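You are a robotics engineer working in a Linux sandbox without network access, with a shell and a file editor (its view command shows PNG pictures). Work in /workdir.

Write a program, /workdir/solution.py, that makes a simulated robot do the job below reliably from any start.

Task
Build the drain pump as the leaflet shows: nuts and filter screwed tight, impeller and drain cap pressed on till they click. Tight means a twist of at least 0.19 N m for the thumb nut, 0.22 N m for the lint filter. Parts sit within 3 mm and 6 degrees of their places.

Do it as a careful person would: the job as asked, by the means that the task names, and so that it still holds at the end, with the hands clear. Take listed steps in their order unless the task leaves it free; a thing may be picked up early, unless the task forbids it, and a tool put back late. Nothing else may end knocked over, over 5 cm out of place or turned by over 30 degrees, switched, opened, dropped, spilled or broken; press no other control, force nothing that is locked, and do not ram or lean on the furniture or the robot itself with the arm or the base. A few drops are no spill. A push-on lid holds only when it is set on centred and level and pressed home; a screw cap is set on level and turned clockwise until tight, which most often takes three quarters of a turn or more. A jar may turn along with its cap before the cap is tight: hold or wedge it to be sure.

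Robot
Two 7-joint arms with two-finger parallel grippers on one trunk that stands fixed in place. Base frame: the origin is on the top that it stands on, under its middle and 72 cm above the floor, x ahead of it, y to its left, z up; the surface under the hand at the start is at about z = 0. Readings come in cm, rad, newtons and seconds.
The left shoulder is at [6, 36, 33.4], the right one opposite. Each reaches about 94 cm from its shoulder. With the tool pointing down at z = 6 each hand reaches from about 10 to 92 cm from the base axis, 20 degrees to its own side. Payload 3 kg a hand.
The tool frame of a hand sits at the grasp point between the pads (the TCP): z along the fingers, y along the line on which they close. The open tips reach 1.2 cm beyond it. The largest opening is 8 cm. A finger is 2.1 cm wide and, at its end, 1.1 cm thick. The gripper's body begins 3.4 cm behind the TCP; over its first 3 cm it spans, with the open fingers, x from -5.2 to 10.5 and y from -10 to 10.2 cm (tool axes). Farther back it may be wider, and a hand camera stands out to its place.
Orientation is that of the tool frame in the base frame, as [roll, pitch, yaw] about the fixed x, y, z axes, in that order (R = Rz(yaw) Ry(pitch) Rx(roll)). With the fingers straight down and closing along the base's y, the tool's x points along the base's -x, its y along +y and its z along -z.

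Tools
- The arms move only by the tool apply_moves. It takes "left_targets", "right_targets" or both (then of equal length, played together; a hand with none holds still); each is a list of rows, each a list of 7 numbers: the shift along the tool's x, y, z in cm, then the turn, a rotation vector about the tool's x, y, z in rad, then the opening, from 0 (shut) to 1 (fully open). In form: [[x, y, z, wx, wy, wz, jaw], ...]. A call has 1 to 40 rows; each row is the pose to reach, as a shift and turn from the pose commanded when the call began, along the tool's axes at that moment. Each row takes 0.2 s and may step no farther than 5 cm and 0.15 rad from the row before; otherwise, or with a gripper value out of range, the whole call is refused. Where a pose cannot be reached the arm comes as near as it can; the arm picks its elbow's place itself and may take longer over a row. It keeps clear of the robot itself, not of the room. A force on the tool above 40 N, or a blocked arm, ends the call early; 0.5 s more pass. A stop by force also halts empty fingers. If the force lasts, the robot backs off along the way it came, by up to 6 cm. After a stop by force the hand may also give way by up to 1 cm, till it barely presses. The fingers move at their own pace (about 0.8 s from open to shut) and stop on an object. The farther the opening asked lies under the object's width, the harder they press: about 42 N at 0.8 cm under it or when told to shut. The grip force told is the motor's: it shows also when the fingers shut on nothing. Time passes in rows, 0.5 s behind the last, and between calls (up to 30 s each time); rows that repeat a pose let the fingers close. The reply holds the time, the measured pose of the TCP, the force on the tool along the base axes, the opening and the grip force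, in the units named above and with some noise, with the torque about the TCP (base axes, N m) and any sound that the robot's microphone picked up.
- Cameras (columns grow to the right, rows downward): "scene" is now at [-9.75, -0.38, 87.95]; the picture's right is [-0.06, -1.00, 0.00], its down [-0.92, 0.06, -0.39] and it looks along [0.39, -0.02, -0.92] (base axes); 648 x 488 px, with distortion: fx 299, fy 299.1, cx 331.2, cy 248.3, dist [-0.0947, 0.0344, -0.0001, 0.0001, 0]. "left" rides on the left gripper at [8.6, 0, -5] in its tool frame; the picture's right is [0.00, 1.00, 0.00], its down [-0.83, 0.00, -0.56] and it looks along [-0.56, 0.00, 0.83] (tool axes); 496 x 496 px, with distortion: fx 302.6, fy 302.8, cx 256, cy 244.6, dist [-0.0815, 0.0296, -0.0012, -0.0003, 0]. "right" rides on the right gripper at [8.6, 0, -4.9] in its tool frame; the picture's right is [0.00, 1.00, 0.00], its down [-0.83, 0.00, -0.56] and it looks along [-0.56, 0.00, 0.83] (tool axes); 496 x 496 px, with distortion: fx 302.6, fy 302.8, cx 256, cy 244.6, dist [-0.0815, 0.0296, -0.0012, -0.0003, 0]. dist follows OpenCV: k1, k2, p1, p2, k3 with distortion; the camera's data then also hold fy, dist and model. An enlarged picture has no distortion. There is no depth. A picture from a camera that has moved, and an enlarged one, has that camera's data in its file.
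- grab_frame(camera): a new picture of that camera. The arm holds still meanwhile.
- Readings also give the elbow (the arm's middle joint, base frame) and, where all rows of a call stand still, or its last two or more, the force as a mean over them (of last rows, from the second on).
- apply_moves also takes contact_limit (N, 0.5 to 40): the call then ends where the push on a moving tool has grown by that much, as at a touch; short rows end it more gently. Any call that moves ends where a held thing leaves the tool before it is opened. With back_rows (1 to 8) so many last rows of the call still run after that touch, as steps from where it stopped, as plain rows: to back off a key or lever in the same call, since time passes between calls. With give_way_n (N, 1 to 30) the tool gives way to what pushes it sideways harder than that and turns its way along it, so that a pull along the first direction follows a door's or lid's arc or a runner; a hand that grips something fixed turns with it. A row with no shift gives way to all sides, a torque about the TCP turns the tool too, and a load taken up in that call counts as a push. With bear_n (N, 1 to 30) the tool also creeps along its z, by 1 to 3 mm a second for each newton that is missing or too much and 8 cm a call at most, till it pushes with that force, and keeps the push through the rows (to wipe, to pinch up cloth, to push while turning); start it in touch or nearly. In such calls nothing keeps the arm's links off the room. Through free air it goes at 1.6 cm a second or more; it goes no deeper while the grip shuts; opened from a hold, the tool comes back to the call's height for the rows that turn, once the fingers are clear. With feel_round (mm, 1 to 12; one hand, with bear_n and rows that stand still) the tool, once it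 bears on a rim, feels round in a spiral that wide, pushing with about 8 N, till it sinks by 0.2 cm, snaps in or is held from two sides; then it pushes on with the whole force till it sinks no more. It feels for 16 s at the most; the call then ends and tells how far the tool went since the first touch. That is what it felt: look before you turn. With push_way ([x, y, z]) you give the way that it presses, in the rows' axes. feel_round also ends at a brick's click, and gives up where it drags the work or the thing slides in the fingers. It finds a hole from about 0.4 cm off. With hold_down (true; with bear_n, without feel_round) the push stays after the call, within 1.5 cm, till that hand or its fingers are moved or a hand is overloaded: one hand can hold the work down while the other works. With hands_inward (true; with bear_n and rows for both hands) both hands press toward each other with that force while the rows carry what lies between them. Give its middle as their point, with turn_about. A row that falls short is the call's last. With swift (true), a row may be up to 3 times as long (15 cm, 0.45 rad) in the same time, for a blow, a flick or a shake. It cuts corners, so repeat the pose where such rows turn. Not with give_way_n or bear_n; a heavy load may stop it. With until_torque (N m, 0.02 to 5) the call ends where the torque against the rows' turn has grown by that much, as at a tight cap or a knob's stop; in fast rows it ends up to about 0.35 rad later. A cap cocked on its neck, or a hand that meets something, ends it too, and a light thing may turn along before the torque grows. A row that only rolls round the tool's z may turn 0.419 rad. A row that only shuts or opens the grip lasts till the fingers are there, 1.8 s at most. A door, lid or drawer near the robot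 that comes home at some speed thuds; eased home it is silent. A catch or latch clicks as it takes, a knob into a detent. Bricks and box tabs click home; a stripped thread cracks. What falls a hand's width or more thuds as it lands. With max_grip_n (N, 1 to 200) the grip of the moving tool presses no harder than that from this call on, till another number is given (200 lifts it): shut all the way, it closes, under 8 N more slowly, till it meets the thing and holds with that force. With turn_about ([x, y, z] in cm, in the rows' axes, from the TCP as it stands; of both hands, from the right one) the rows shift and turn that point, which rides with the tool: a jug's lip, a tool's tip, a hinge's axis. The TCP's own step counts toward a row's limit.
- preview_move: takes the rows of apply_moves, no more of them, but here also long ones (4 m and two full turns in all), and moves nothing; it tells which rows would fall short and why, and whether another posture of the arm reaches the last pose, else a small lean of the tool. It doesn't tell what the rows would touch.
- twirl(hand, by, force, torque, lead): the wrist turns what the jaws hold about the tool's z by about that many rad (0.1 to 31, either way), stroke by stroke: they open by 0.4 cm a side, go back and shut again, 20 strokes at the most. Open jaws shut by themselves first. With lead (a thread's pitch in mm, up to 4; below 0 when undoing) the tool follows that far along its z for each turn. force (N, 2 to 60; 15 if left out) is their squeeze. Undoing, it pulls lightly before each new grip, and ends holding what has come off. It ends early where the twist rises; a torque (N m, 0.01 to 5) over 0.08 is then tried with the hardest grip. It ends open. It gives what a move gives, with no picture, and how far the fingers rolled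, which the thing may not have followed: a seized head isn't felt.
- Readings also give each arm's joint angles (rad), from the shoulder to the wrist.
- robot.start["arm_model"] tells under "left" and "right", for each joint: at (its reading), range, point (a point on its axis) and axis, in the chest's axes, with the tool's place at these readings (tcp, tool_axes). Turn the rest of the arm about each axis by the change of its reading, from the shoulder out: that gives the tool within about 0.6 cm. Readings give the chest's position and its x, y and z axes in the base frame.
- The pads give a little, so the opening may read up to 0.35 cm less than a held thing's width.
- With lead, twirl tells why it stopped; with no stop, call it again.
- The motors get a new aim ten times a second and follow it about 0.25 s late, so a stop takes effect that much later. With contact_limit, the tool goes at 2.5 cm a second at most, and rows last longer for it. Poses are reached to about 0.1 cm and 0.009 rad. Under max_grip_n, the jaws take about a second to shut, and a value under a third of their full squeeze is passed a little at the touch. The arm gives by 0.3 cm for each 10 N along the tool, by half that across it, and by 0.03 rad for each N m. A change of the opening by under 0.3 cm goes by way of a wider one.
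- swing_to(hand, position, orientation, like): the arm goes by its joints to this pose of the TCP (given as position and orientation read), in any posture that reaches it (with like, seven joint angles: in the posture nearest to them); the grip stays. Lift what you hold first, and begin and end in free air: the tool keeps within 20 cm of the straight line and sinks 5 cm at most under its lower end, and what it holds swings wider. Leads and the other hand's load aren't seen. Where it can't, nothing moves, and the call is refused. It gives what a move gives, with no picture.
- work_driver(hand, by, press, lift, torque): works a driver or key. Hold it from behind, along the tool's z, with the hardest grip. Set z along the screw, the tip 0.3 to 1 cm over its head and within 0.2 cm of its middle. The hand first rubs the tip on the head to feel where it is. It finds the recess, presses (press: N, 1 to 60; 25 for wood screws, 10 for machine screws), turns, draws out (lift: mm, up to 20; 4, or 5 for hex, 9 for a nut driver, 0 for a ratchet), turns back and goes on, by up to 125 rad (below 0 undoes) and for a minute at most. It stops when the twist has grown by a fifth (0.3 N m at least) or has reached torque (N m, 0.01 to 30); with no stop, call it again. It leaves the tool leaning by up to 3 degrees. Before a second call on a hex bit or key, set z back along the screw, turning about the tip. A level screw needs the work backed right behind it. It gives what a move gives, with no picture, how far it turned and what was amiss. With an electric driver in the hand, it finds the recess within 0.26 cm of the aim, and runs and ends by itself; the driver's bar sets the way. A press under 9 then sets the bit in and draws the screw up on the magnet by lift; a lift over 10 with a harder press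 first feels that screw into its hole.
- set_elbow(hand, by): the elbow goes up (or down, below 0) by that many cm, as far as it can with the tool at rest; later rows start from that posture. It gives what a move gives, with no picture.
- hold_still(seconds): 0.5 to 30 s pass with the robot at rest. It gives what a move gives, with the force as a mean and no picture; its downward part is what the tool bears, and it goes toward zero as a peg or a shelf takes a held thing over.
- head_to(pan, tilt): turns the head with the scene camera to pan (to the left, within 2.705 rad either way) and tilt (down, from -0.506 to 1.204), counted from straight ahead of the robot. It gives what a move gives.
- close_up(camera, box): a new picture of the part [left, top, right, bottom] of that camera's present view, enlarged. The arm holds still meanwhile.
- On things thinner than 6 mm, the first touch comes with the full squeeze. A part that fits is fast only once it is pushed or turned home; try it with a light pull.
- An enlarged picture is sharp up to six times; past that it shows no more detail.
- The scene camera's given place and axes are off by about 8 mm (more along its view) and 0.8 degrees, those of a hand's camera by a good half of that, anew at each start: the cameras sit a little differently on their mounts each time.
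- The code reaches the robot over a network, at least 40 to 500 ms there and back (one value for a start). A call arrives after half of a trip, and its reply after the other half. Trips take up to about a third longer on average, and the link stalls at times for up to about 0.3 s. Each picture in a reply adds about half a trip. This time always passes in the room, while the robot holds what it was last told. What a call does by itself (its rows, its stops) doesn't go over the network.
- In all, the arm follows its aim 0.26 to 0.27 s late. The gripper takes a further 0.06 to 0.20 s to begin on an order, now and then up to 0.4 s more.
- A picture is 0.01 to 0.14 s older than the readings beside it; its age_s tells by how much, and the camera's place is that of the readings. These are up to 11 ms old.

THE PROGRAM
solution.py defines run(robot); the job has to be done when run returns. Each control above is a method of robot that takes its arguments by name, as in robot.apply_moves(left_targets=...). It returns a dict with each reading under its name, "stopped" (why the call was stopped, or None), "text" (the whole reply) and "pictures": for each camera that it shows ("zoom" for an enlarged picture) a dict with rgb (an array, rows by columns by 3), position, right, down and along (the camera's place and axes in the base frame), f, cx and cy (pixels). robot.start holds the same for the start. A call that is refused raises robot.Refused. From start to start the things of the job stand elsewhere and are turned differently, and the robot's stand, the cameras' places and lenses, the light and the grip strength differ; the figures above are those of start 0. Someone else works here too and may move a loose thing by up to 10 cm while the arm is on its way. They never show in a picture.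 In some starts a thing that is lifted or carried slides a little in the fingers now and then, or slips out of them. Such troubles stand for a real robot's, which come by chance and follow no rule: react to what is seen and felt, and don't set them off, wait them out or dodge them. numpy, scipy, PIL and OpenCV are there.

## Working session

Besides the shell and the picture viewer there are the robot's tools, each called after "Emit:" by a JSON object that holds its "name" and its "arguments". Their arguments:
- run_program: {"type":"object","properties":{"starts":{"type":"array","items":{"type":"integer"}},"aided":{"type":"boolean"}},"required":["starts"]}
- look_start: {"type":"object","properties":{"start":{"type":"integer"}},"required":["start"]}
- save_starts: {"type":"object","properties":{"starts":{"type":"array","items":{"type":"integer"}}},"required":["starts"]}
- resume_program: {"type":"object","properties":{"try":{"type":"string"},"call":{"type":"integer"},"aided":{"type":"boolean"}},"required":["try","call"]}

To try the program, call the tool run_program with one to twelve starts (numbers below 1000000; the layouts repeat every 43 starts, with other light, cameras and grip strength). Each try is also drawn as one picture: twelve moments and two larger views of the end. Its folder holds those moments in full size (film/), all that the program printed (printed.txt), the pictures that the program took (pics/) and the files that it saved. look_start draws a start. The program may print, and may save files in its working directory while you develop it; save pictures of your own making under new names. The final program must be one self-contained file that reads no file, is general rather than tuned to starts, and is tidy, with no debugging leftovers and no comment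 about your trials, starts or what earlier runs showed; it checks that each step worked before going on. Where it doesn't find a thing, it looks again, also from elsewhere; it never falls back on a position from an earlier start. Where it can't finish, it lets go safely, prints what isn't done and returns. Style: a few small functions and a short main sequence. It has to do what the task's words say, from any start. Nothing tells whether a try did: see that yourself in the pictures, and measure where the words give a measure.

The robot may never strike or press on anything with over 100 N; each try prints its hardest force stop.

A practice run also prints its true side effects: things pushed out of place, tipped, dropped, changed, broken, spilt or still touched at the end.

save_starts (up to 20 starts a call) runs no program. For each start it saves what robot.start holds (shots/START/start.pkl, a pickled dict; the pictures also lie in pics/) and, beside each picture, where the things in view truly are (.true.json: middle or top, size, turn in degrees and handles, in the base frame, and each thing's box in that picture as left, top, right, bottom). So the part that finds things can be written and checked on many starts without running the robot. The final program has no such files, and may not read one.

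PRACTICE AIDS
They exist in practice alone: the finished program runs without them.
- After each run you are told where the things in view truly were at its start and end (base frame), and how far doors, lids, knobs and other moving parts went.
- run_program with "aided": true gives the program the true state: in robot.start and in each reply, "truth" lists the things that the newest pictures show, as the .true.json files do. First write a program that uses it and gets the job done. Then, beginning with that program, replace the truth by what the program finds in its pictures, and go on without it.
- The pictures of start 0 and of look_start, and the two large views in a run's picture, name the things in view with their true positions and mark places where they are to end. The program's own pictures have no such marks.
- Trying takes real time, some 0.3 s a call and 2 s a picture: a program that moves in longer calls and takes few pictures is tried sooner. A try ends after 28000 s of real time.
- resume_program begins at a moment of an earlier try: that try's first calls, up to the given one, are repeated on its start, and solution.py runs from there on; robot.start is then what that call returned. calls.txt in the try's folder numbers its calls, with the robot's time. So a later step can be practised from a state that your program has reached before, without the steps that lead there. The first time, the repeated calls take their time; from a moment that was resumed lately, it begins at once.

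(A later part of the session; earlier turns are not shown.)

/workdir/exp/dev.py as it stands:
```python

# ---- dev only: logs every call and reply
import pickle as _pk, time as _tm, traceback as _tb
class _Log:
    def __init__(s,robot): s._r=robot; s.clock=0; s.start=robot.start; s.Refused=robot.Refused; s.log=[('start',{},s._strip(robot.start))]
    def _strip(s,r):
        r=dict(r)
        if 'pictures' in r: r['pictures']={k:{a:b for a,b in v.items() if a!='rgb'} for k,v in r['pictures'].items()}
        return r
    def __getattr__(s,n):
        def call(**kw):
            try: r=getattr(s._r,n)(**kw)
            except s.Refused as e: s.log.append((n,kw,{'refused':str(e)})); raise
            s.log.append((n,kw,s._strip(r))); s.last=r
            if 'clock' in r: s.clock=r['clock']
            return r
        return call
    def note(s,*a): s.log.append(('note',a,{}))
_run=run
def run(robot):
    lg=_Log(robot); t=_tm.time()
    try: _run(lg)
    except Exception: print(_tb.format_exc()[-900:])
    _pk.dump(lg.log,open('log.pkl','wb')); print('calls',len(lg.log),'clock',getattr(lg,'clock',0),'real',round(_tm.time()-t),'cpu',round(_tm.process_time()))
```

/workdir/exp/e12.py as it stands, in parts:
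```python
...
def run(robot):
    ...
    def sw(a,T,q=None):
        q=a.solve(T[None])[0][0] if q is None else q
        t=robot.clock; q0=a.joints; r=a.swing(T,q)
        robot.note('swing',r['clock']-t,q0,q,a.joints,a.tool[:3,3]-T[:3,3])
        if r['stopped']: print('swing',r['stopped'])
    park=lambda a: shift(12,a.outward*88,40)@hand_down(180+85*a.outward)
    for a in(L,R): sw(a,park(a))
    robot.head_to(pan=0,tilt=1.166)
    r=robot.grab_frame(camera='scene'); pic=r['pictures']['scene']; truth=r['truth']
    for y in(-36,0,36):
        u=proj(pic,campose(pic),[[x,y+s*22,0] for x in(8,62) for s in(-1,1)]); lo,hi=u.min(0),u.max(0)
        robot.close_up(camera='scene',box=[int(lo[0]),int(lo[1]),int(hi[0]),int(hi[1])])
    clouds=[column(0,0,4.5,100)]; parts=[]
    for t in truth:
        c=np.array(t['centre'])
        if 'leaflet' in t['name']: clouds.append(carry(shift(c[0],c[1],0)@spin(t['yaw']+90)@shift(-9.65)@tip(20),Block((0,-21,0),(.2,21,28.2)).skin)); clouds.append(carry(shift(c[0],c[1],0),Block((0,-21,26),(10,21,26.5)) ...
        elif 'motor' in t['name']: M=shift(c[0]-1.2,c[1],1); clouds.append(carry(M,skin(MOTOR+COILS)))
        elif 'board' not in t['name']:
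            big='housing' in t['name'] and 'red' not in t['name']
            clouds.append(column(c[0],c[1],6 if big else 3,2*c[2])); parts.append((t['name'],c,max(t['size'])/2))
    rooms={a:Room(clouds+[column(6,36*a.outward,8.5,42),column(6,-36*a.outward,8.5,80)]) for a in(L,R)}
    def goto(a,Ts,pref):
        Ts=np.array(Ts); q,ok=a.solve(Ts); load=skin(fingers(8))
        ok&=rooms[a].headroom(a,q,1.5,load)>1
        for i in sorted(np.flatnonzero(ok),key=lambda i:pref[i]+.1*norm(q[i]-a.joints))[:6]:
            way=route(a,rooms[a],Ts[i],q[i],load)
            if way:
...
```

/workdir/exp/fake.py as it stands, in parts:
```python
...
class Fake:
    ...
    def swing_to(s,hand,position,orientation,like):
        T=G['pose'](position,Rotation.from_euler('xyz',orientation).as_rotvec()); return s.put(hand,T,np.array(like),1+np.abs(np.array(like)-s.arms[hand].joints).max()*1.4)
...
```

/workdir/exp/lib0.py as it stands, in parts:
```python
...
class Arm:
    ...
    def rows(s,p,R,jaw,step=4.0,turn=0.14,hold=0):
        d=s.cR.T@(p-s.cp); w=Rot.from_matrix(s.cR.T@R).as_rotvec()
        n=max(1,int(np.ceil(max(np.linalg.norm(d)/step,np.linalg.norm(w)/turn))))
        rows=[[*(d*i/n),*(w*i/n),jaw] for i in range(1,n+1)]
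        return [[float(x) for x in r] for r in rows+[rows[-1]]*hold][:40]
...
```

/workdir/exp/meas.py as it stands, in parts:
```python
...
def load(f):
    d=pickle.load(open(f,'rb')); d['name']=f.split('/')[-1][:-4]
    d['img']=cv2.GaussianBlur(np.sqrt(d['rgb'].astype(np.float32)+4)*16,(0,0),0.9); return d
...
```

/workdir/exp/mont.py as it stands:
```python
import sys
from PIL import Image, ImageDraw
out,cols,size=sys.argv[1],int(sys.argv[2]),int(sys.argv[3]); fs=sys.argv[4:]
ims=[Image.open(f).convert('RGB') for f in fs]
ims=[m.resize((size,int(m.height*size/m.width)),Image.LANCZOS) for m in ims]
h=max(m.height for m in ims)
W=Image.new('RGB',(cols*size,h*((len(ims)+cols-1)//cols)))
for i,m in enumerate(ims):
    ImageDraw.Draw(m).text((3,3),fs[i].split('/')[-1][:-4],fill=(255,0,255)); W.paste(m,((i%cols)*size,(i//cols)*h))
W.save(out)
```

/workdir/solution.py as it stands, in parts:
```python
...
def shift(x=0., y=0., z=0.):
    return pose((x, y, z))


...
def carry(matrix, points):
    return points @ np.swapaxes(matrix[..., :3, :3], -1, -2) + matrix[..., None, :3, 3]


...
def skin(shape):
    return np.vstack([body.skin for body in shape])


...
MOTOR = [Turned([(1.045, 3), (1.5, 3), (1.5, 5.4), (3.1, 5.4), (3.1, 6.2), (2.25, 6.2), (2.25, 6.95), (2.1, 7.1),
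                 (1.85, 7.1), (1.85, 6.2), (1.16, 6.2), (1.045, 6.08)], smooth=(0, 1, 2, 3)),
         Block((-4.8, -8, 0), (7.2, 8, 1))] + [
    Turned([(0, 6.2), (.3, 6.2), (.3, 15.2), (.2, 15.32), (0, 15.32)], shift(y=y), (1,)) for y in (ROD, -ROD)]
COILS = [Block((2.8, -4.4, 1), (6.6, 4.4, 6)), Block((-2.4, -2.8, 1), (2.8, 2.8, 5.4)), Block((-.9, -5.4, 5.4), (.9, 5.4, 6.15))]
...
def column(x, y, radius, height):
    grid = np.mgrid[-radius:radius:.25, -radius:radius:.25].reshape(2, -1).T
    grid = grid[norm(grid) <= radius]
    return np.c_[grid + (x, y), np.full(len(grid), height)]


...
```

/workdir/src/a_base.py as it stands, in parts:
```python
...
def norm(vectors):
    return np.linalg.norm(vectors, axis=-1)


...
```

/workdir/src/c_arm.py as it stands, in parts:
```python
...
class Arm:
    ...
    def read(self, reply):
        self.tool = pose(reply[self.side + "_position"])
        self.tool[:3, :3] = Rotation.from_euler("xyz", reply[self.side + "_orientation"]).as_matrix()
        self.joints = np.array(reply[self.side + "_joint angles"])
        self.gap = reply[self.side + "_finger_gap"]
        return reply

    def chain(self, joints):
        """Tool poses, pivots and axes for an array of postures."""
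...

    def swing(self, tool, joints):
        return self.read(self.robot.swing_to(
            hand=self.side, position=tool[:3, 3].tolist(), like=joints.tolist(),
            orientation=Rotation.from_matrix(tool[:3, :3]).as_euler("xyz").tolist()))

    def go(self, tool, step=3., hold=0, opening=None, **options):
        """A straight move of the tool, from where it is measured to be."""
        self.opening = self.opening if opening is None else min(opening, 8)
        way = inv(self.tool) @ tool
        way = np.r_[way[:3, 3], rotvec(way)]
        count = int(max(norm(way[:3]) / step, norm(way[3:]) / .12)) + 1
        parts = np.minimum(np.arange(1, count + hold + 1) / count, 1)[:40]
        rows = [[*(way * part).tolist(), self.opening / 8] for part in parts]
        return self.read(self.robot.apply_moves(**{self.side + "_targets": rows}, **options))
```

Emit:
{"name": "run_program", "arguments": {"starts": [43,46,47,53,55,56,62], "aided": true}}

```text
start 43: the program ran to its end; ended at 9 s after 7 calls; force stops 0; side effects: none; picture: runs/018_start43/film.png
truly, at the start (base frame, cm): magnet rotor middle [13.2, 13.9, 3.5], turned 20.0 degrees; brass bearing middle [42.6, 31.7, 0.8], turned -57.0 degrees; shaft seal middle [14.2, -8.1, 1.0], turned -148.0 degrees; red housing seal middle [28.5, 23.5, 2.0], turned -90.0 degrees; pump housing middle [33.3, -14.0, 5.1], turned -90.0 degrees; green filter seal middle [35.9, 27.0, 2.0], turned -90.0 degrees; thumb nut middle [29.9, -25.1, 2.2], turned -75.0 degrees; thumb nut middle [23.1, -32.9, 1.2], turned -40.0 degrees; impeller middle [14.0, -1.7, 1.6], turned -77.0 degrees; lint filter middle [19.1, -24.0, 4.6], turned -49.0 degrees; drain cap middle [42.0, 0.6, 0.9], turned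 94.0 degrees; pump leaflet middle [56.1, -6.4, 13.3], turned -93.0 degrees; pump motor middle [26.7, 2.0, 8.7], turned -90.0 degrees; blue work board middle [27.5, 2.0, 1.0], turned -90.0 degrees
truly, at the end (base frame, cm): magnet rotor middle [13.2, 13.9, 3.5], turned 20.0 degrees; brass bearing middle [42.6, 31.7, 0.8], turned -57.0 degrees; shaft seal middle [14.2, -8.1, 1.0], turned -148.0 degrees; red housing seal middle [28.5, 23.5, 2.0], turned -90.0 degrees; pump housing middle [33.3, -14.0, 5.1], turned -90.0 degrees; green filter seal middle [35.9, 27.0, 2.0], turned -90.0 degrees; thumb nut middle [29.9, -25.1, 2.2], turned -75.0 degrees; thumb nut middle [23.1, -32.9, 1.2], turned -40.0 degrees; impeller middle [14.0, -1.7, 1.6], turned -77.0 degrees; lint filter middle [19.1, -24.0, 4.6], turned -49.0 degrees; drain cap middle [42.0, 0.6, 0.9], turned 94.0 degrees
Traceback (most recent call last):
  File "solution.py", line 396, in run
    try: _run(lg)
         ~~~~^^^^
  File "solution.py", line 362, in run
    c=M[:3,3]+[0,0,7]
      ^
UnboundLocalError: cannot access local variable 'M' where it is not associated with a value

calls 10 clock 8.9 real 10 cpu 1

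start 46: the program ran to its end; ended at 9 s after 7 calls; force stops 0; side effects: none; picture: runs/018_start46/film.png
truly, at the start (base frame, cm): magnet rotor middle [41.1, -6.0, 4.5], turned 34.0 degrees; brass bearing middle [27.4, 13.2, 1.8], turned -174.0 degrees; shaft seal middle [40.8, 8.1, 1.5], turned 94.0 degrees; red housing seal middle [33.5, 23.5, 2.0], turned -90.0 degrees; pump housing middle [40.9, -18.5, 5.1], turned -94.0 degrees; green filter seal middle [40.9, 27.0, 2.0], turned -90.0 degrees; thumb nut middle [18.0, -16.1, 1.2], turned 120.0 degrees; thumb nut middle [31.2, -12.9, 2.2], turned -40.0 degrees; impeller middle [17.2, 14.6, 1.0], turned -148.0 degrees; lint filter middle [28.6, -34.2, 2.8], turned -13.0 degrees; drain cap middle [15.6, -4.3, 1.0], turned -169.0 degrees; pump leaflet middle [58.2, -11.7, 13.3], turned -90.0 degrees; pump motor middle [31.7, 2.0, 8.7], turned -90.0 degrees; blue work board middle [32.5, 2.0, 1.0], turned -90.0 degrees
truly, at the end (base frame, cm): magnet rotor middle [41.1, -6.0, 4.5], turned 34.0 degrees; brass bearing middle [27.4, 13.2, 1.8], turned -174.0 degrees; shaft seal middle [40.8, 8.1, 1.5], turned 94.0 degrees; red housing seal middle [33.5, 23.5, 2.0], turned -90.0 degrees; pump housing middle [40.9, -18.5, 5.1], turned -94.0 degrees; green filter seal middle [40.9, 27.0, 2.0], turned -90.0 degrees; thumb nut middle [18.0, -16.1, 1.2], turned 120.0 degrees; thumb nut middle [31.2, -12.9, 2.2], turned -40.0 degrees; impeller middle [17.2, 14.6, 1.0], turned -148.0 degrees; lint filter middle [28.6, -34.2, 2.8], turned -13.0 degrees; drain cap middle [15.6, -4.3, 1.0], turned -169.0 degrees
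Traceback (most recent call last):
  File "solution.py", line 396, in run
    try: _run(lg)
         ~~~~^^^^
  File "solution.py", line 362, in run
    c=M[:3,3]+[0,0,7]
      ^
UnboundLocalError: cannot access local variable 'M' where it is not associated with a value

calls 10 clock 8.2 real 9 cpu 1

start 47: the program ran to its end; ended at 9 s after 7 calls; force stops 0; side effects: none; picture: runs/018_start47/film.png
truly, at the start (base frame, cm): magnet rotor middle [43.7, -10.9, 4.5], turned -11.0 degrees; brass bearing middle [18.9, -9.4, 1.2], turned 164.0 degrees; shaft seal middle [33.1, 33.5, 0.5], turned -79.0 degrees; red housing seal middle [33.5, 18.5, 2.0], turned -90.0 degrees; pump housing middle [37.0, -25.7, 5.1], turned 1.0 degrees; green filter seal middle [40.9, 22.0, 2.0], turned -90.0 degrees; thumb nut middle [17.4, -16.1, 1.2], turned -134.0 degrees; thumb nut middle [18.4, 8.0, 1.2], turned -80.0 degrees; impeller middle [19.0, 17.3, 1.6], turned 64.0 degrees; lint filter middle [27.2, -38.6, 3.6], turned -46.0 degrees; drain cap middle [27.3, -19.8, 2.0], turned -3.0 degrees; pump leaflet middle [56.9, -2.9, 13.3], turned -90.0 degrees; pump motor middle [31.7, -3.0, 8.7], turned -90.0 degrees
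truly, at the end (base frame, cm): magnet rotor middle [43.7, -10.9, 4.5], turned -11.0 degrees; brass bearing middle [18.9, -9.4, 1.2], turned 164.0 degrees; shaft seal middle [33.1, 33.5, 0.5], turned -79.0 degrees; red housing seal middle [33.5, 18.5, 2.0], turned -90.0 degrees; pump housing middle [37.0, -25.7, 5.1], turned 1.0 degrees; green filter seal middle [40.9, 22.0, 2.0], turned -90.0 degrees; thumb nut middle [17.4, -16.1, 1.2], turned -134.0 degrees; thumb nut middle [18.4, 8.0, 1.2], turned -80.0 degrees; impeller middle [19.0, 17.3, 1.6], turned 64.0 degrees; lint filter middle [27.2, -38.6, 3.6], turned -46.0 degrees; drain cap middle [27.3, -19.8, 2.0], turned -3.0 degrees
Traceback (most recent call last):
  File "solution.py", line 396, in run
    try: _run(lg)
         ~~~~^^^^
  File "solution.py", line 362, in run
    c=M[:3,3]+[0,0,7]
      ^
UnboundLocalError: cannot access local variable 'M' where it is not associated with a value

calls 10 clock 8.3 real 10 cpu 1

start 53: the program ran to its end; ended at 11 s after 7 calls; force stops 0; side effects: none; picture: runs/018_start53/film.png
truly, at the start (base frame, cm): magnet rotor middle [43.2, 16.5, 3.5], turned -95.0 degrees; brass bearing middle [44.2, -2.9, 1.8], turned -81.0 degrees; shaft seal middle [34.9, -3.6, 1.5], turned -171.0 degrees; red housing seal middle [33.5, 3.5, 2.0], turned -90.0 degrees; pump housing middle [38.0, -36.8, 5.1], turned 86.0 degrees; green filter seal middle [40.9, 7.0, 2.0], turned -90.0 degrees; thumb nut middle [19.1, -28.8, 1.2], turned 130.0 degrees; impeller middle [17.8, -2.6, 1.0], turned -180.0 degrees; drain cap middle [40.3, -50.4, 1.0], turned 51.0 degrees; pump leaflet middle [59.3, -24.5, 13.3], turned -88.0 degrees; pump motor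 middle [31.7, -18.0, 8.7], turned -90.0 degrees; blue work board middle [32.5, -18.0, 1.0], turned -90.0 degrees
truly, at the end (base frame, cm): magnet rotor middle [43.2, 16.5, 3.5], turned -95.0 degrees; brass bearing middle [44.2, -2.9, 1.8], turned -81.0 degrees; shaft seal middle [34.9, -3.6, 1.5], turned -171.0 degrees; red housing seal middle [33.5, 3.5, 2.0], turned -90.0 degrees; pump housing middle [38.0, -36.8, 5.1], turned 86.0 degrees; green filter seal middle [40.9, 7.0, 2.0], turned -90.0 degrees; thumb nut middle [19.1, -28.8, 1.2], turned 130.0 degrees; impeller middle [17.8, -2.6, 1.0], turned -180.0 degrees; lint filter middle [16.2, -43.4, 3.6], turned 111.0 degrees; drain cap middle [40.3, -50.4, 1.0], turned 51.0 degrees
Traceback (most recent call last):
  File "solution.py", line 396, in run
    try: _run(lg)
         ~~~~^^^^
  File "solution.py", line 362, in run
    c=M[:3,3]+[0,0,7]
      ^
UnboundLocalError: cannot access local variable 'M' where it is not associated with a value

calls 10 clock 9.4 real 10 cpu 1

start 55: the program ran to its end; ended at 9 s after 7 calls; force stops 0; side effects: none; picture: runs/018_start55/film.png
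truly, at the start (base frame, cm): magnet rotor middle [18.2, 8.9, 3.5], turned -33.0 degrees; brass bearing middle [18.4, 32.4, 1.4], turned 87.0 degrees; shaft seal middle [54.5, 35.4, 0.5], turned -102.0 degrees; red housing seal middle [33.5, 33.5, 2.0], turned -90.0 degrees; pump housing middle [37.8, -5.5, 5.1], turned 139.0 degrees; green filter seal middle [40.9, 37.0, 2.0], turned -90.0 degrees; thumb nut middle [25.5, -6.5, 2.2], turned 46.0 degrees; thumb nut middle [18.8, 14.8, 1.2], turned -5.0 degrees; impeller middle [27.9, 41.1, 2.0], turned 63.0 degrees; lint filter middle [39.7, -17.7, 4.6], turned 78.0 degrees; drain cap middle [15.8, -11.1, 1.0], turned 3.0 degrees; pump leaflet middle [60.4, 6.4, 13.3], turned -93.0 degrees; pump motor middle [31.7, 12.0, 8.7], turned -90.0 degrees; blue work board middle [32.5, 12.0, 1.0], turned -90.0 degrees
truly, at the end (base frame, cm): magnet rotor middle [18.2, 8.9, 3.5], turned -33.0 degrees; brass bearing middle [18.4, 32.4, 1.4], turned 87.0 degrees; shaft seal middle [54.5, 35.4, 0.5], turned -102.0 degrees; red housing seal middle [33.5, 33.5, 2.0], turned -90.0 degrees; pump housing middle [37.8, -5.5, 5.1], turned 139.0 degrees; green filter seal middle [40.9, 37.0, 2.0], turned -90.0 degrees; thumb nut middle [25.5, -6.5, 2.2], turned 46.0 degrees; thumb nut middle [18.8, 14.8, 1.2], turned -5.0 degrees; impeller middle [27.9, 41.1, 2.0], turned 63.0 degrees; lint filter middle [39.7, -17.7, 4.6], turned 78.0 degrees; drain cap middle [15.8, -11.1, 1.0], turned 3.0 degrees
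Traceback (most recent call last):
  File "solution.py", line 396, in run
    try: _run(lg)
         ~~~~^^^^
  File "solution.py", line 362, in run
    c=M[:3,3]+[0,0,7]
      ^
UnboundLocalError: cannot access local variable 'M' where it is not associated with a value

calls 10 clock 8.4 real 9 cpu 1

start 56: the program ran to its end; ended at 0 s after 1 calls; force stops 0; side effects: none; picture: runs/018_start56/film.png
truly, at the start (base frame, cm): magnet rotor middle [17.0, 23.3, 3.5], turned 74.0 degrees; brass bearing middle [33.0, 34.1, 1.0], turned 70.0 degrees; shaft seal middle [16.4, -16.0, 0.5], turned -50.0 degrees; red housing seal middle [33.5, 23.5, 2.0], turned -90.0 degrees; pump housing middle [38.2, -14.0, 5.1], turned -90.0 degrees; green filter seal middle [40.9, 27.0, 2.0], turned -90.0 degrees; thumb nut middle [17.8, 16.6, 1.2], turned -44.0 degrees; thumb nut middle [19.1, -6.0, 1.2], turned 47.0 degrees; impeller middle [27.5, -10.8, 2.0], turned 134.0 degrees; lint filter middle [15.1, 3.7, 2.8], turned 100.0 degrees; drain cap middle [15.6, -21.7, 1.0], turned 69.0 degrees; pump leaflet middle [60.8, -7.2, 13.3], turned -90.0 degrees; pump motor middle [31.7, 2.0, 8.7], turned -90.0 degrees; blue work board middle [32.5, 2.0, 1.0], turned -90.0 degrees
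truly, at the end (base frame, cm): magnet rotor middle [17.0, 23.3, 3.5], turned 74.0 degrees; brass bearing middle [33.0, 34.1, 1.0], turned 70.0 degrees; shaft seal middle [16.4, -16.0, 0.5], turned -50.0 degrees; red housing seal middle [33.5, 23.5, 2.0], turned -90.0 degrees; pump housing middle [38.2, -14.0, 5.1], turned -90.0 degrees; green filter seal middle [40.9, 27.0, 2.0], turned -90.0 degrees; thumb nut middle [17.8, 16.6, 1.2], turned -44.0 degrees; thumb nut middle [19.1, -6.0, 1.2], turned 47.0 degrees; impeller middle [27.5, -10.8, 2.0], turned 134.0 degrees; lint filter middle [15.1, 3.7, 2.8], turned 100.0 degrees; drain cap middle [15.6, -21.7, 1.0], turned 69.0 degrees; pump leaflet middle [60.8, -7.2, 13.3], turned -90.0 degrees; pump motor middle [31.7, 2.0, 8.7], turned -90.0 degrees; blue work board middle [32.5, 2.0, 1.0], turned -90.0 degrees
", line 324, in sw
    t=robot.clock; q0=a.joints; r=a.swing(T,q)
                                  ~~~~~~~^^^^^
  File "solution.py", line 251, in swing
    return self.read(self.robot.swing_to(
                     ~~~~~~~~~~~~~~~~~~~^
        hand=self.side, position=tool[:3, 3].tolist(), like=joints.tolist(),
        ^^^^^^^^^^^^^^^^^^^^^^^^^^^^^^^^^^^^^^^^^^^^^^^^^^^^^^^^^^^^^^^^^^^^
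        orientation=Rotation.from_matrix(tool[:3, :3]).as_euler("xyz").tolist()))
        ^^^^^^^^^^^^^^^^^^^^^^^^^^^^^^^^^^^^^^^^^^^^^^^^^^^^^^^^^^^^^^^^^^^^^^^^
  File "solution.py", line 386, in call
    try: r=getattr(s._r,n)(**kw)
           ~~~~~~~~~~~~~~~^^^^^^
    return self._answer()
           ~~~~~~~~~~~~^^
Refused: it found no way there; nothing moved

calls 2 clock 0 real 0 cpu 1

start 62: the program ran to its end; ended at 11 s after 7 calls; force stops 0; side effects: none; picture: runs/018_start62/film.png
truly, at the start (base frame, cm): magnet rotor middle [15.3, 18.3, 3.5], turned 161.0 degrees; brass bearing middle [45.1, 44.2, 1.0], turned 104.0 degrees; shaft seal middle [23.0, 15.8, 1.5], turned 103.0 degrees; red housing seal middle [33.5, 33.5, 2.0], turned -90.0 degrees; pump housing middle [35.8, -7.4, 5.1], turned 103.0 degrees; green filter seal middle [40.9, 37.0, 2.0], turned -90.0 degrees; thumb nut middle [14.5, -16.5, 1.2], turned 13.0 degrees; thumb nut middle [17.9, 6.3, 1.2], turned -45.0 degrees; impeller middle [25.7, 24.3, 2.0], turned 113.0 degrees; lint filter middle [39.3, -23.6, 2.8], turned 175.0 degrees; drain cap middle [16.1, -0.6, 1.0], turned 134.0 degrees; pump leaflet middle [61.6, 17.0, 13.3], turned -90.0 degrees; pump motor middle [31.7, 12.0, 8.7], turned -90.0 degrees; blue work board middle [32.5, 12.0, 1.0], turned -90.0 degrees
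truly, at the end (base frame, cm): magnet rotor middle [15.3, 18.3, 3.5], turned 161.0 degrees; brass bearing middle [45.1, 44.2, 1.0], turned 104.0 degrees; shaft seal middle [23.0, 15.8, 1.5], turned 103.0 degrees; red housing seal middle [33.5, 33.5, 2.0], turned -90.0 degrees; pump housing middle [35.8, -7.4, 5.1], turned 103.0 degrees; green filter seal middle [40.9, 37.0, 2.0], turned -90.0 degrees; thumb nut middle [14.5, -16.5, 1.2], turned 13.0 degrees; thumb nut middle [17.9, 6.3, 1.2], turned -45.0 degrees; impeller middle [25.7, 24.3, 2.0], turned 113.0 degrees; lint filter middle [39.3, -23.6, 2.8], turned 175.0 degrees; drain cap middle [16.1, -0.6, 1.0], turned 134.0 degrees
Traceback (most recent call last):
  File "solution.py", line 396, in run
    try: _run(lg)
         ~~~~^^^^
  File "solution.py", line 362, in run
    c=M[:3,3]+[0,0,7]
      ^
UnboundLocalError: cannot access local variable 'M' where it is not associated with a value

calls 10 clock 9.2 real 10 cpu 1
```

```bash
cd /workdir; ls runs | tail -7
```

```text
018_start43
018_start46
018_start47
018_start53
018_start55
018_start56
018_start62
```

```bash
cd /workdir; ls runs/018_start43/pics | tr '\n' ' '; python3 exp/mont.py pics/a.png 4 480 runs/018_start{43,53,62,46}/pics/{004_scene,007_zoom,006_zoom,005_zoom}.png; python3 - <<'E'
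import pickle,numpy as np
np.set_printoptions(precision=2,suppress=True)
for s in(43,53,62,56):
    L=pickle.load(open(f'runs/018_start{s}/log.pkl','rb'))
    for n,a,r in L:
        if n=='note': print(round(a[1],1),'dq',a[3]-a[2],'err',np.abs(a[4]-a[3]).max().round(3),a[5])
    if s==56: print(L[0][2]['left_joint angles'],L[0][2]['left_position'],L[1][1])
E
```

```text
000_left.json 000_left.png 000_right.json 000_right.png 000_scene.json 000_scene.png 005_scene.json 005_scene.png 006_zoom.json 006_zoom.png 007_zoom.json 007_zoom.png 008_zoom.json 008_zoom.png 3.9 dq [-1.81 -0.2  -0.08 -0.09  0.01  0.29 -0.42] err 0.095 [-0.01  0.    0.03]
3.9 dq [-1.51  0.17 -0.07 -0.44 -0.02  0.27 -0.08] err 0.123 [ 0.09  0.06 -0.04]
4.7 dq [-2.15 -0.46 -0.04  0.5   0.02 -0.05 -0.72] err 0.103 [-0.04 -0.02 -0.05]
3.2 dq [-1.46 -0.13  0.01 -0.28 -0.    0.41  0.03] err 0.065 [-0.04 -0.01  0.04]
3.2 dq [-1.46  0.46  0.01 -0.59  0.01  0.13  0.03] err 0.061 [-0.02 -0.01 -0.01]
4.7 dq [-1.86 -0.39 -0.07  0.25  0.02  0.13 -0.45] err 0.089 [ 0.08 -0.04 -0.03]
[-0.065, -0.29, 0.45, 2.278, 0.138, 1.129, 0.311] [48.79, 16.87, 36.11] {'hand': 'left', 'position': [12.0, 88.0, 40.0], 'like': [-1.4557849061120018, -0.1146046917732526, 0.0, 2.02586666449284, 1.32109493419492e-06, 1.2303393245122813, 0.027686506367344155], 'orientation': [-3.141592653589793, 0.0, -1.658062789394613]}Traceback (most recent call last):
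  File "/workdir/exp/mont.py", line 4, in <module>
    ims=[Image.open(f).convert('RGB') for f in fs]
         ~~~~~~~~~~^^^
    fp = builtins.open(filename, "rb")
FileNotFoundError: [Errno 2] No such file or directory: 'runs/018_start43/pics/004_scene.png'
```

View /workdir/pics/a.png

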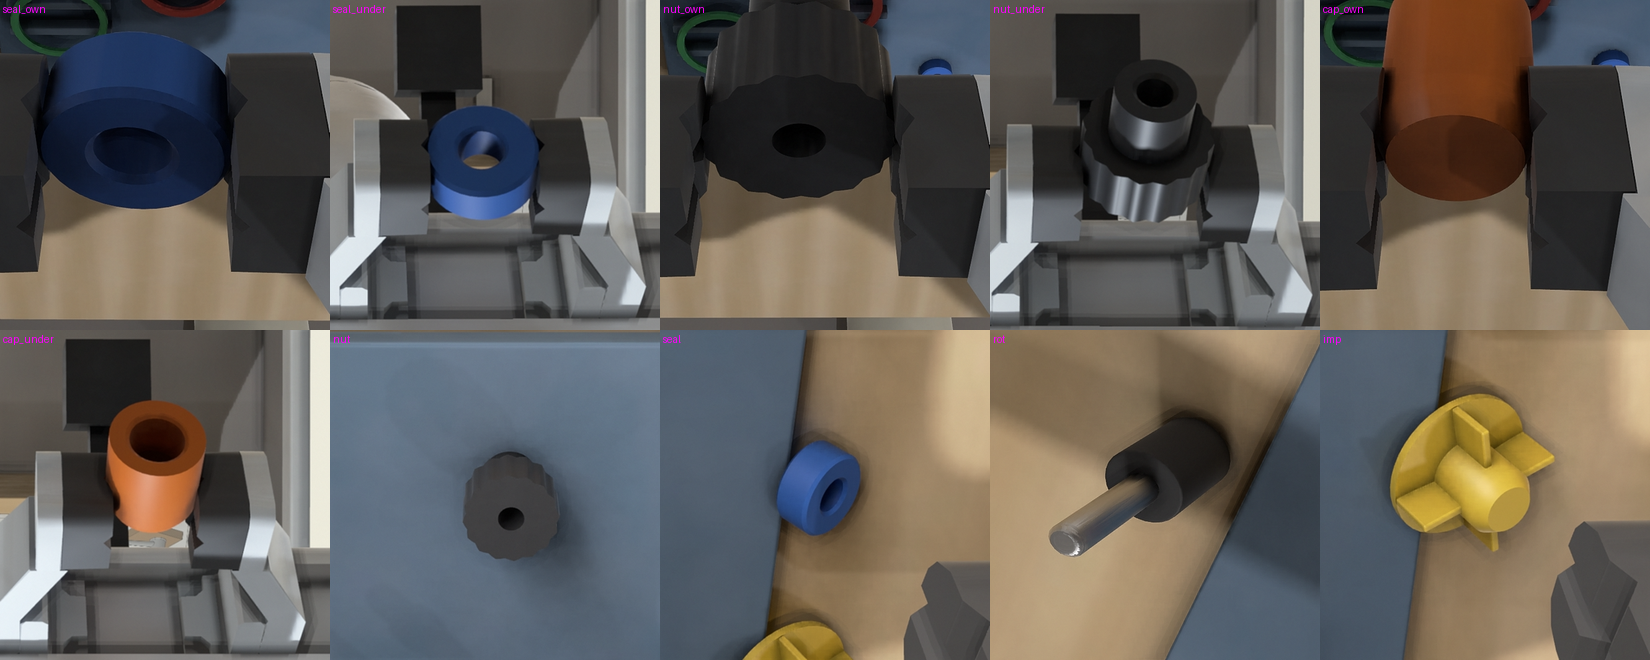

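```bash
cd /workdir; python3 exp/mont.py pics/a.png 4 450 runs/018_start{43,53,62}/pics/{005_scene,008_zoom,007_zoom,006_zoom}.png; python3 -c "
import pickle
L=pickle.load(open('runs/018_start56/log.pkl','rb'));print(L[0][2]['right_position'],L[0][2]['right_elbow'],L[0][2]['left_elbow'])"
```

```text
[54.24, -30.68, 33.03] [8.53, -35.6, 65.95] [4.33, 32.25, 66.04]
```

View /workdir/pics/a.png

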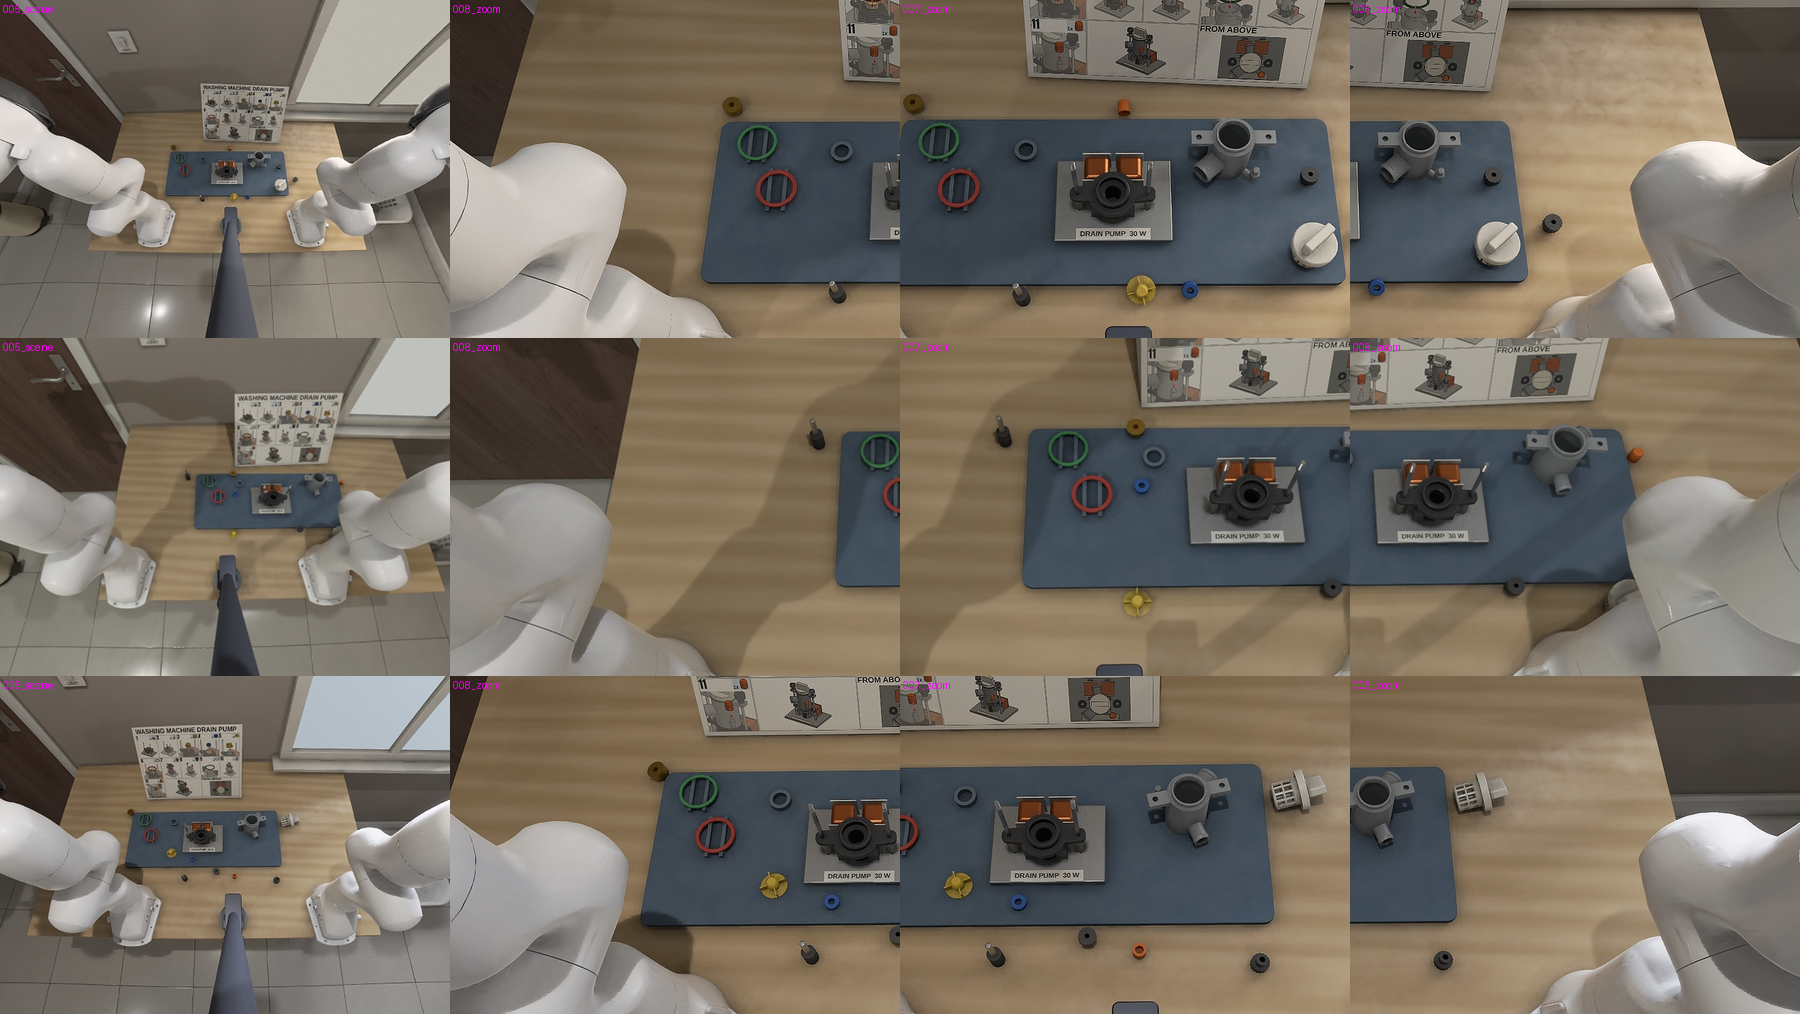

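```bash
cd /workdir
python3 - <<'E'
s=open('/workdir/src/c_arm.py').read()
a=s.index("    def swing(");b=s.index("    def go(")
s=s[:a]+'''    def swing(self, tool, joints):
        """Goes by the joints, in pieces that are short enough to keep to the planned way."""
        postures = np.linspace(self.joints, joints, int(abs(joints - self.joints)[:4].max()) + 2)[1:]
        for goal, posture in zip([*self.chain(postures)[0][:-1], tool], postures):
            try:
                reply = self.read(self.robot.swing_to(
                    hand=self.side, position=goal[:3, 3].tolist(), like=posture.tolist(),
                    orientation=Rotation.from_matrix(goal[:3, :3]).as_euler("xyz").tolist()))
            except self.robot.Refused:
                reply = self.go(goal)
            if reply["stopped"]:
                break
        return reply

'''+s[b:]
open('/workdir/src/c_arm.py','w').write(s)
s=open('/workdir/exp/e12.py').read()
s=s.replace("""        elif 'motor' in t['name']: M=shift(c[0]-1.2,c[1],1); clouds.append(carry(M,skin(MOTOR+COILS)))
        elif 'board' not in t['name']:
""","""        elif 'board' not in t['name'] and 'motor' not in t['name']:
            if 'red' in t['name']: M=shift(c[0]-3,c[1]-21.5,1); clouds.append(carry(M,skin(MOTOR+COILS)))
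""").replace("truth=r['truth']","truth=list({(t['name'],round(t['centre'][0]/2) if 'nut' in t['name'] else 0):t for t in r['truth']+robot.start.get('truth',[])}.values())")
s=s.replace("    clouds=[column(0,0,4.5,100)]","    assert any('leaflet' in t['name'] for t in truth)\n    clouds=[column(0,0,4.5,100)]")
open('/workdir/exp/e12.py','w').write(s)
E
cat src/[a-d]_*.py exp/e12.py exp/dev.py > solution.py; python3 exp/fake.py 19 10; rm -f log.pkl; rm -rf runs/018*
```

```text
layout 19
left out []
calls 147 clock 113.73216679056253 real 5 cpu 5
layout 10
left out []
calls 131 clock 110.9240124299655 real 4 cpu 8
```

Emit:
{"name": "run_program", "arguments": {"starts": [62], "aided": true}}

```text
start 62: the program ran to its end; ended at 133 s after 90 calls; force stops 2, the hardest at 40 N; side effects: none; picture: runs/019_start62/film.png
truly, at the start (base frame, cm): magnet rotor middle [15.3, 18.3, 3.5], turned 161.0 degrees; brass bearing middle [45.1, 44.2, 1.0], turned 104.0 degrees; shaft seal middle [23.0, 15.8, 1.5], turned 103.0 degrees; red housing seal middle [33.5, 33.5, 2.0], turned -90.0 degrees; pump housing middle [35.8, -7.4, 5.1], turned 103.0 degrees; green filter seal middle [40.9, 37.0, 2.0], turned -90.0 degrees; thumb nut middle [14.5, -16.5, 1.2], turned 13.0 degrees; thumb nut middle [17.9, 6.3, 1.2], turned -45.0 degrees; impeller middle [25.7, 24.3, 2.0], turned 113.0 degrees; lint filter middle [39.3, -23.6, 2.8], turned 175.0 degrees; drain cap middle [16.1, -0.6, 1.0], turned 134.0 degrees; pump leaflet middle [61.6, 17.0, 13.3], turned -90.0 degrees; pump motor middle [31.7, 12.0, 8.7], turned -90.0 degrees; blue work board middle [32.5, 12.0, 1.0], turned -90.0 degrees
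truly, at the end (base frame, cm): magnet rotor middle [15.3, 18.3, 3.5], turned 161.0 degrees; brass bearing middle [45.1, 44.2, 1.0], turned 104.0 degrees; shaft seal middle [23.0, 15.8, 1.5], turned 103.0 degrees; red housing seal middle [33.5, 33.5, 2.0], turned -90.0 degrees; pump housing middle [35.8, -7.4, 5.1], turned 103.0 degrees; green filter seal middle [40.9, 37.0, 2.0], turned -90.0 degrees; thumb nut middle [14.5, -16.5, 1.2], turned 13.0 degrees; thumb nut middle [17.9, 6.3, 1.2], turned -45.0 degrees; impeller middle [25.7, 24.3, 2.0], turned 113.0 degrees; lint filter middle [39.3, -23.6, 2.8], turned 175.0 degrees; drain cap middle [16.1, -0.6, 1.0], turned 134.0 degrees
swing stopped (right hand): the force on the tool passed its limit at 40 N (the readings are from after the stop); the commanded pose is now the measured one
swing stopped (right hand): the force on the tool passed its limit at 40 N (the readings are from after the stop); the commanded pose is now the measured one
left out []
calls 137 clock 133.0 real 148 cpu 6
```

```bash
cd /workdir; python3 - <<'E'
import pickle,numpy as np
np.set_printoptions(precision=2,suppress=True,linewidth=170)
L=pickle.load(open('runs/019_start62/log.pkl','rb'))
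for i,(n,a,r) in enumerate(L):
    if r.get('stopped') or 'refused' in r:
        for j in range(i-3,i+1):
            n,a,r=L[j]
            if 'clock' in r: print(j,n,r['clock'],r['right_position'],r['right_joint angles'],r['right_force'],np.round(a.get('position',0),1),np.round(a.get('like',0),2))
        print()
print([ (round(a[1],1),float(np.abs(a[3]-a[2])[:6].max().round(1)),float(abs(a[3]-a[2])[6].round(1)),float(np.abs(a[4]-a[3]).max().round(2)),float(np.linalg.norm(a[5]).round(2))) for n,a,r in L if n=='note' and a[0]=='swing'])
E
ls runs/019_start62/pics | grep png | tr '\n' ' '; python3 exp/mont.py pics/a.png 8 240 $(ls runs/019_start62/pics/*zoom.png | tail -n +4)
```

```text
1 swing_to 2.2 [62.4, -7.56, 30.7] [0.408, 0.272, 0.066, 1.773, -0.019, 1.096, 0.478] [-0.1, -0.1, -0.1] [39.  65.8 37.7] [-0.73 -0.34 -0.01  2.32 -0.    1.17  0.01]
2 swing_to 4.3 [62.39, -7.54, 30.71] [0.408, 0.272, 0.066, 1.773, -0.019, 1.096, 0.478] [1.1, -0.7, -0.3] [12. 88. 40.] [-1.46 -0.11  0.    2.03  0.    1.23  0.03]
4 swing_to 5.9 [66.08, -21.26, 32.05] [0.204, 0.222, 0.042, 1.81, -0.014, 1.11, 0.419] [-0.7, 0.7, -0.3] [ 57.1 -63.6  35.9] [-0.52  0.08  0.03  1.9  -0.01  1.16  0.25]

121 apply_moves 113.2 [25.66, 24.36, 18.01] [1.26, 0.435, -0.003, 1.878, -0.005, 0.827, -1.093] [0.4, 0.7, -0.5] 0 0

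133 apply_moves 123.0 [33.62, 33.33, 30.08] [0.696, 0.859, 0.857, 1.11, -0.623, 1.414, -0.901] [0.7, -0.5, 0.3] 0 0
134 swing_to 125.0 [64.59, 2.19, 31.78] [0.15, 0.6, 0.63, 1.356, -0.459, 1.353, -0.665] [-3.8, 1.7, 0.2] [ 69.6 -10.9  32.3] [-0.02  0.53  0.57  1.42 -0.42  1.35 -0.59]

[(4.3, 1.5, 0.0, 0.04, 0.12), (1.6, 1.9, 0.5, 1.66, 86.27), (8.3, 2.2, 0.8, 0.0, 0.04), (3.1, 0.5, 1.2, 0.0, 0.04), (3.3, 0.5, 1.4, 0.01, 0.02), (3.9, 0.8, 0.1, 0.02, 0.06), (4.5, 1.4, 0.1, 0.01, 0.04), (1.9, 0.3, 0.1, 0.08, 0.04), (5.4, 1.2, 1.9, 0.09, 0.09), (6.1, 0.9, 3.8, 0.27, 0.04), (6.9, 0.4, 4.1, 0.0, 0.04), (3.1, 0.4, 1.2, 0.18, 0.02), (2.6, 0.7, 0.0, 0.01, 0.08), (2.4, 0.4, 0.1, 0.02, 0.03), (2.6, 0.6, 0.5, 0.02, 0.03), (1.9, 0.2, 0.0, 0.04, 0.04), (1.5, 0.4, 0.0, 0.01, 0.08), (1.7, 0.2, 0.1, 0.1, 0.05), (1.5, 0.3, 0.1, 0.01, 0.05), (3.7, 0.6, 0.1, 0.72, 0.05), (2.0, 2.2, 0.9, 1.61, 104.73)]
000_left.png 000_right.png 000_scene.png 006_scene.png 007_zoom.png 008_zoom.png 009_zoom.png 015_zoom.png 019_zoom.png 023_zoom.png 026_zoom.png 029_zoom.png 035_zoom.png 038_zoom.png 041_zoom.png 044_zoom.png 053_zoom.png 057_zoom.png 061_zoom.png 064_zoom.png 067_zoom.png 072_zoom.png 074_zoom.png 078_zoom.png 081_zoom.png 084_zoom.png 088_zoom.png 092_zoom.png 094_zoom.png 099_zoom.png 103_zoom.png 106_zoom.png 
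```

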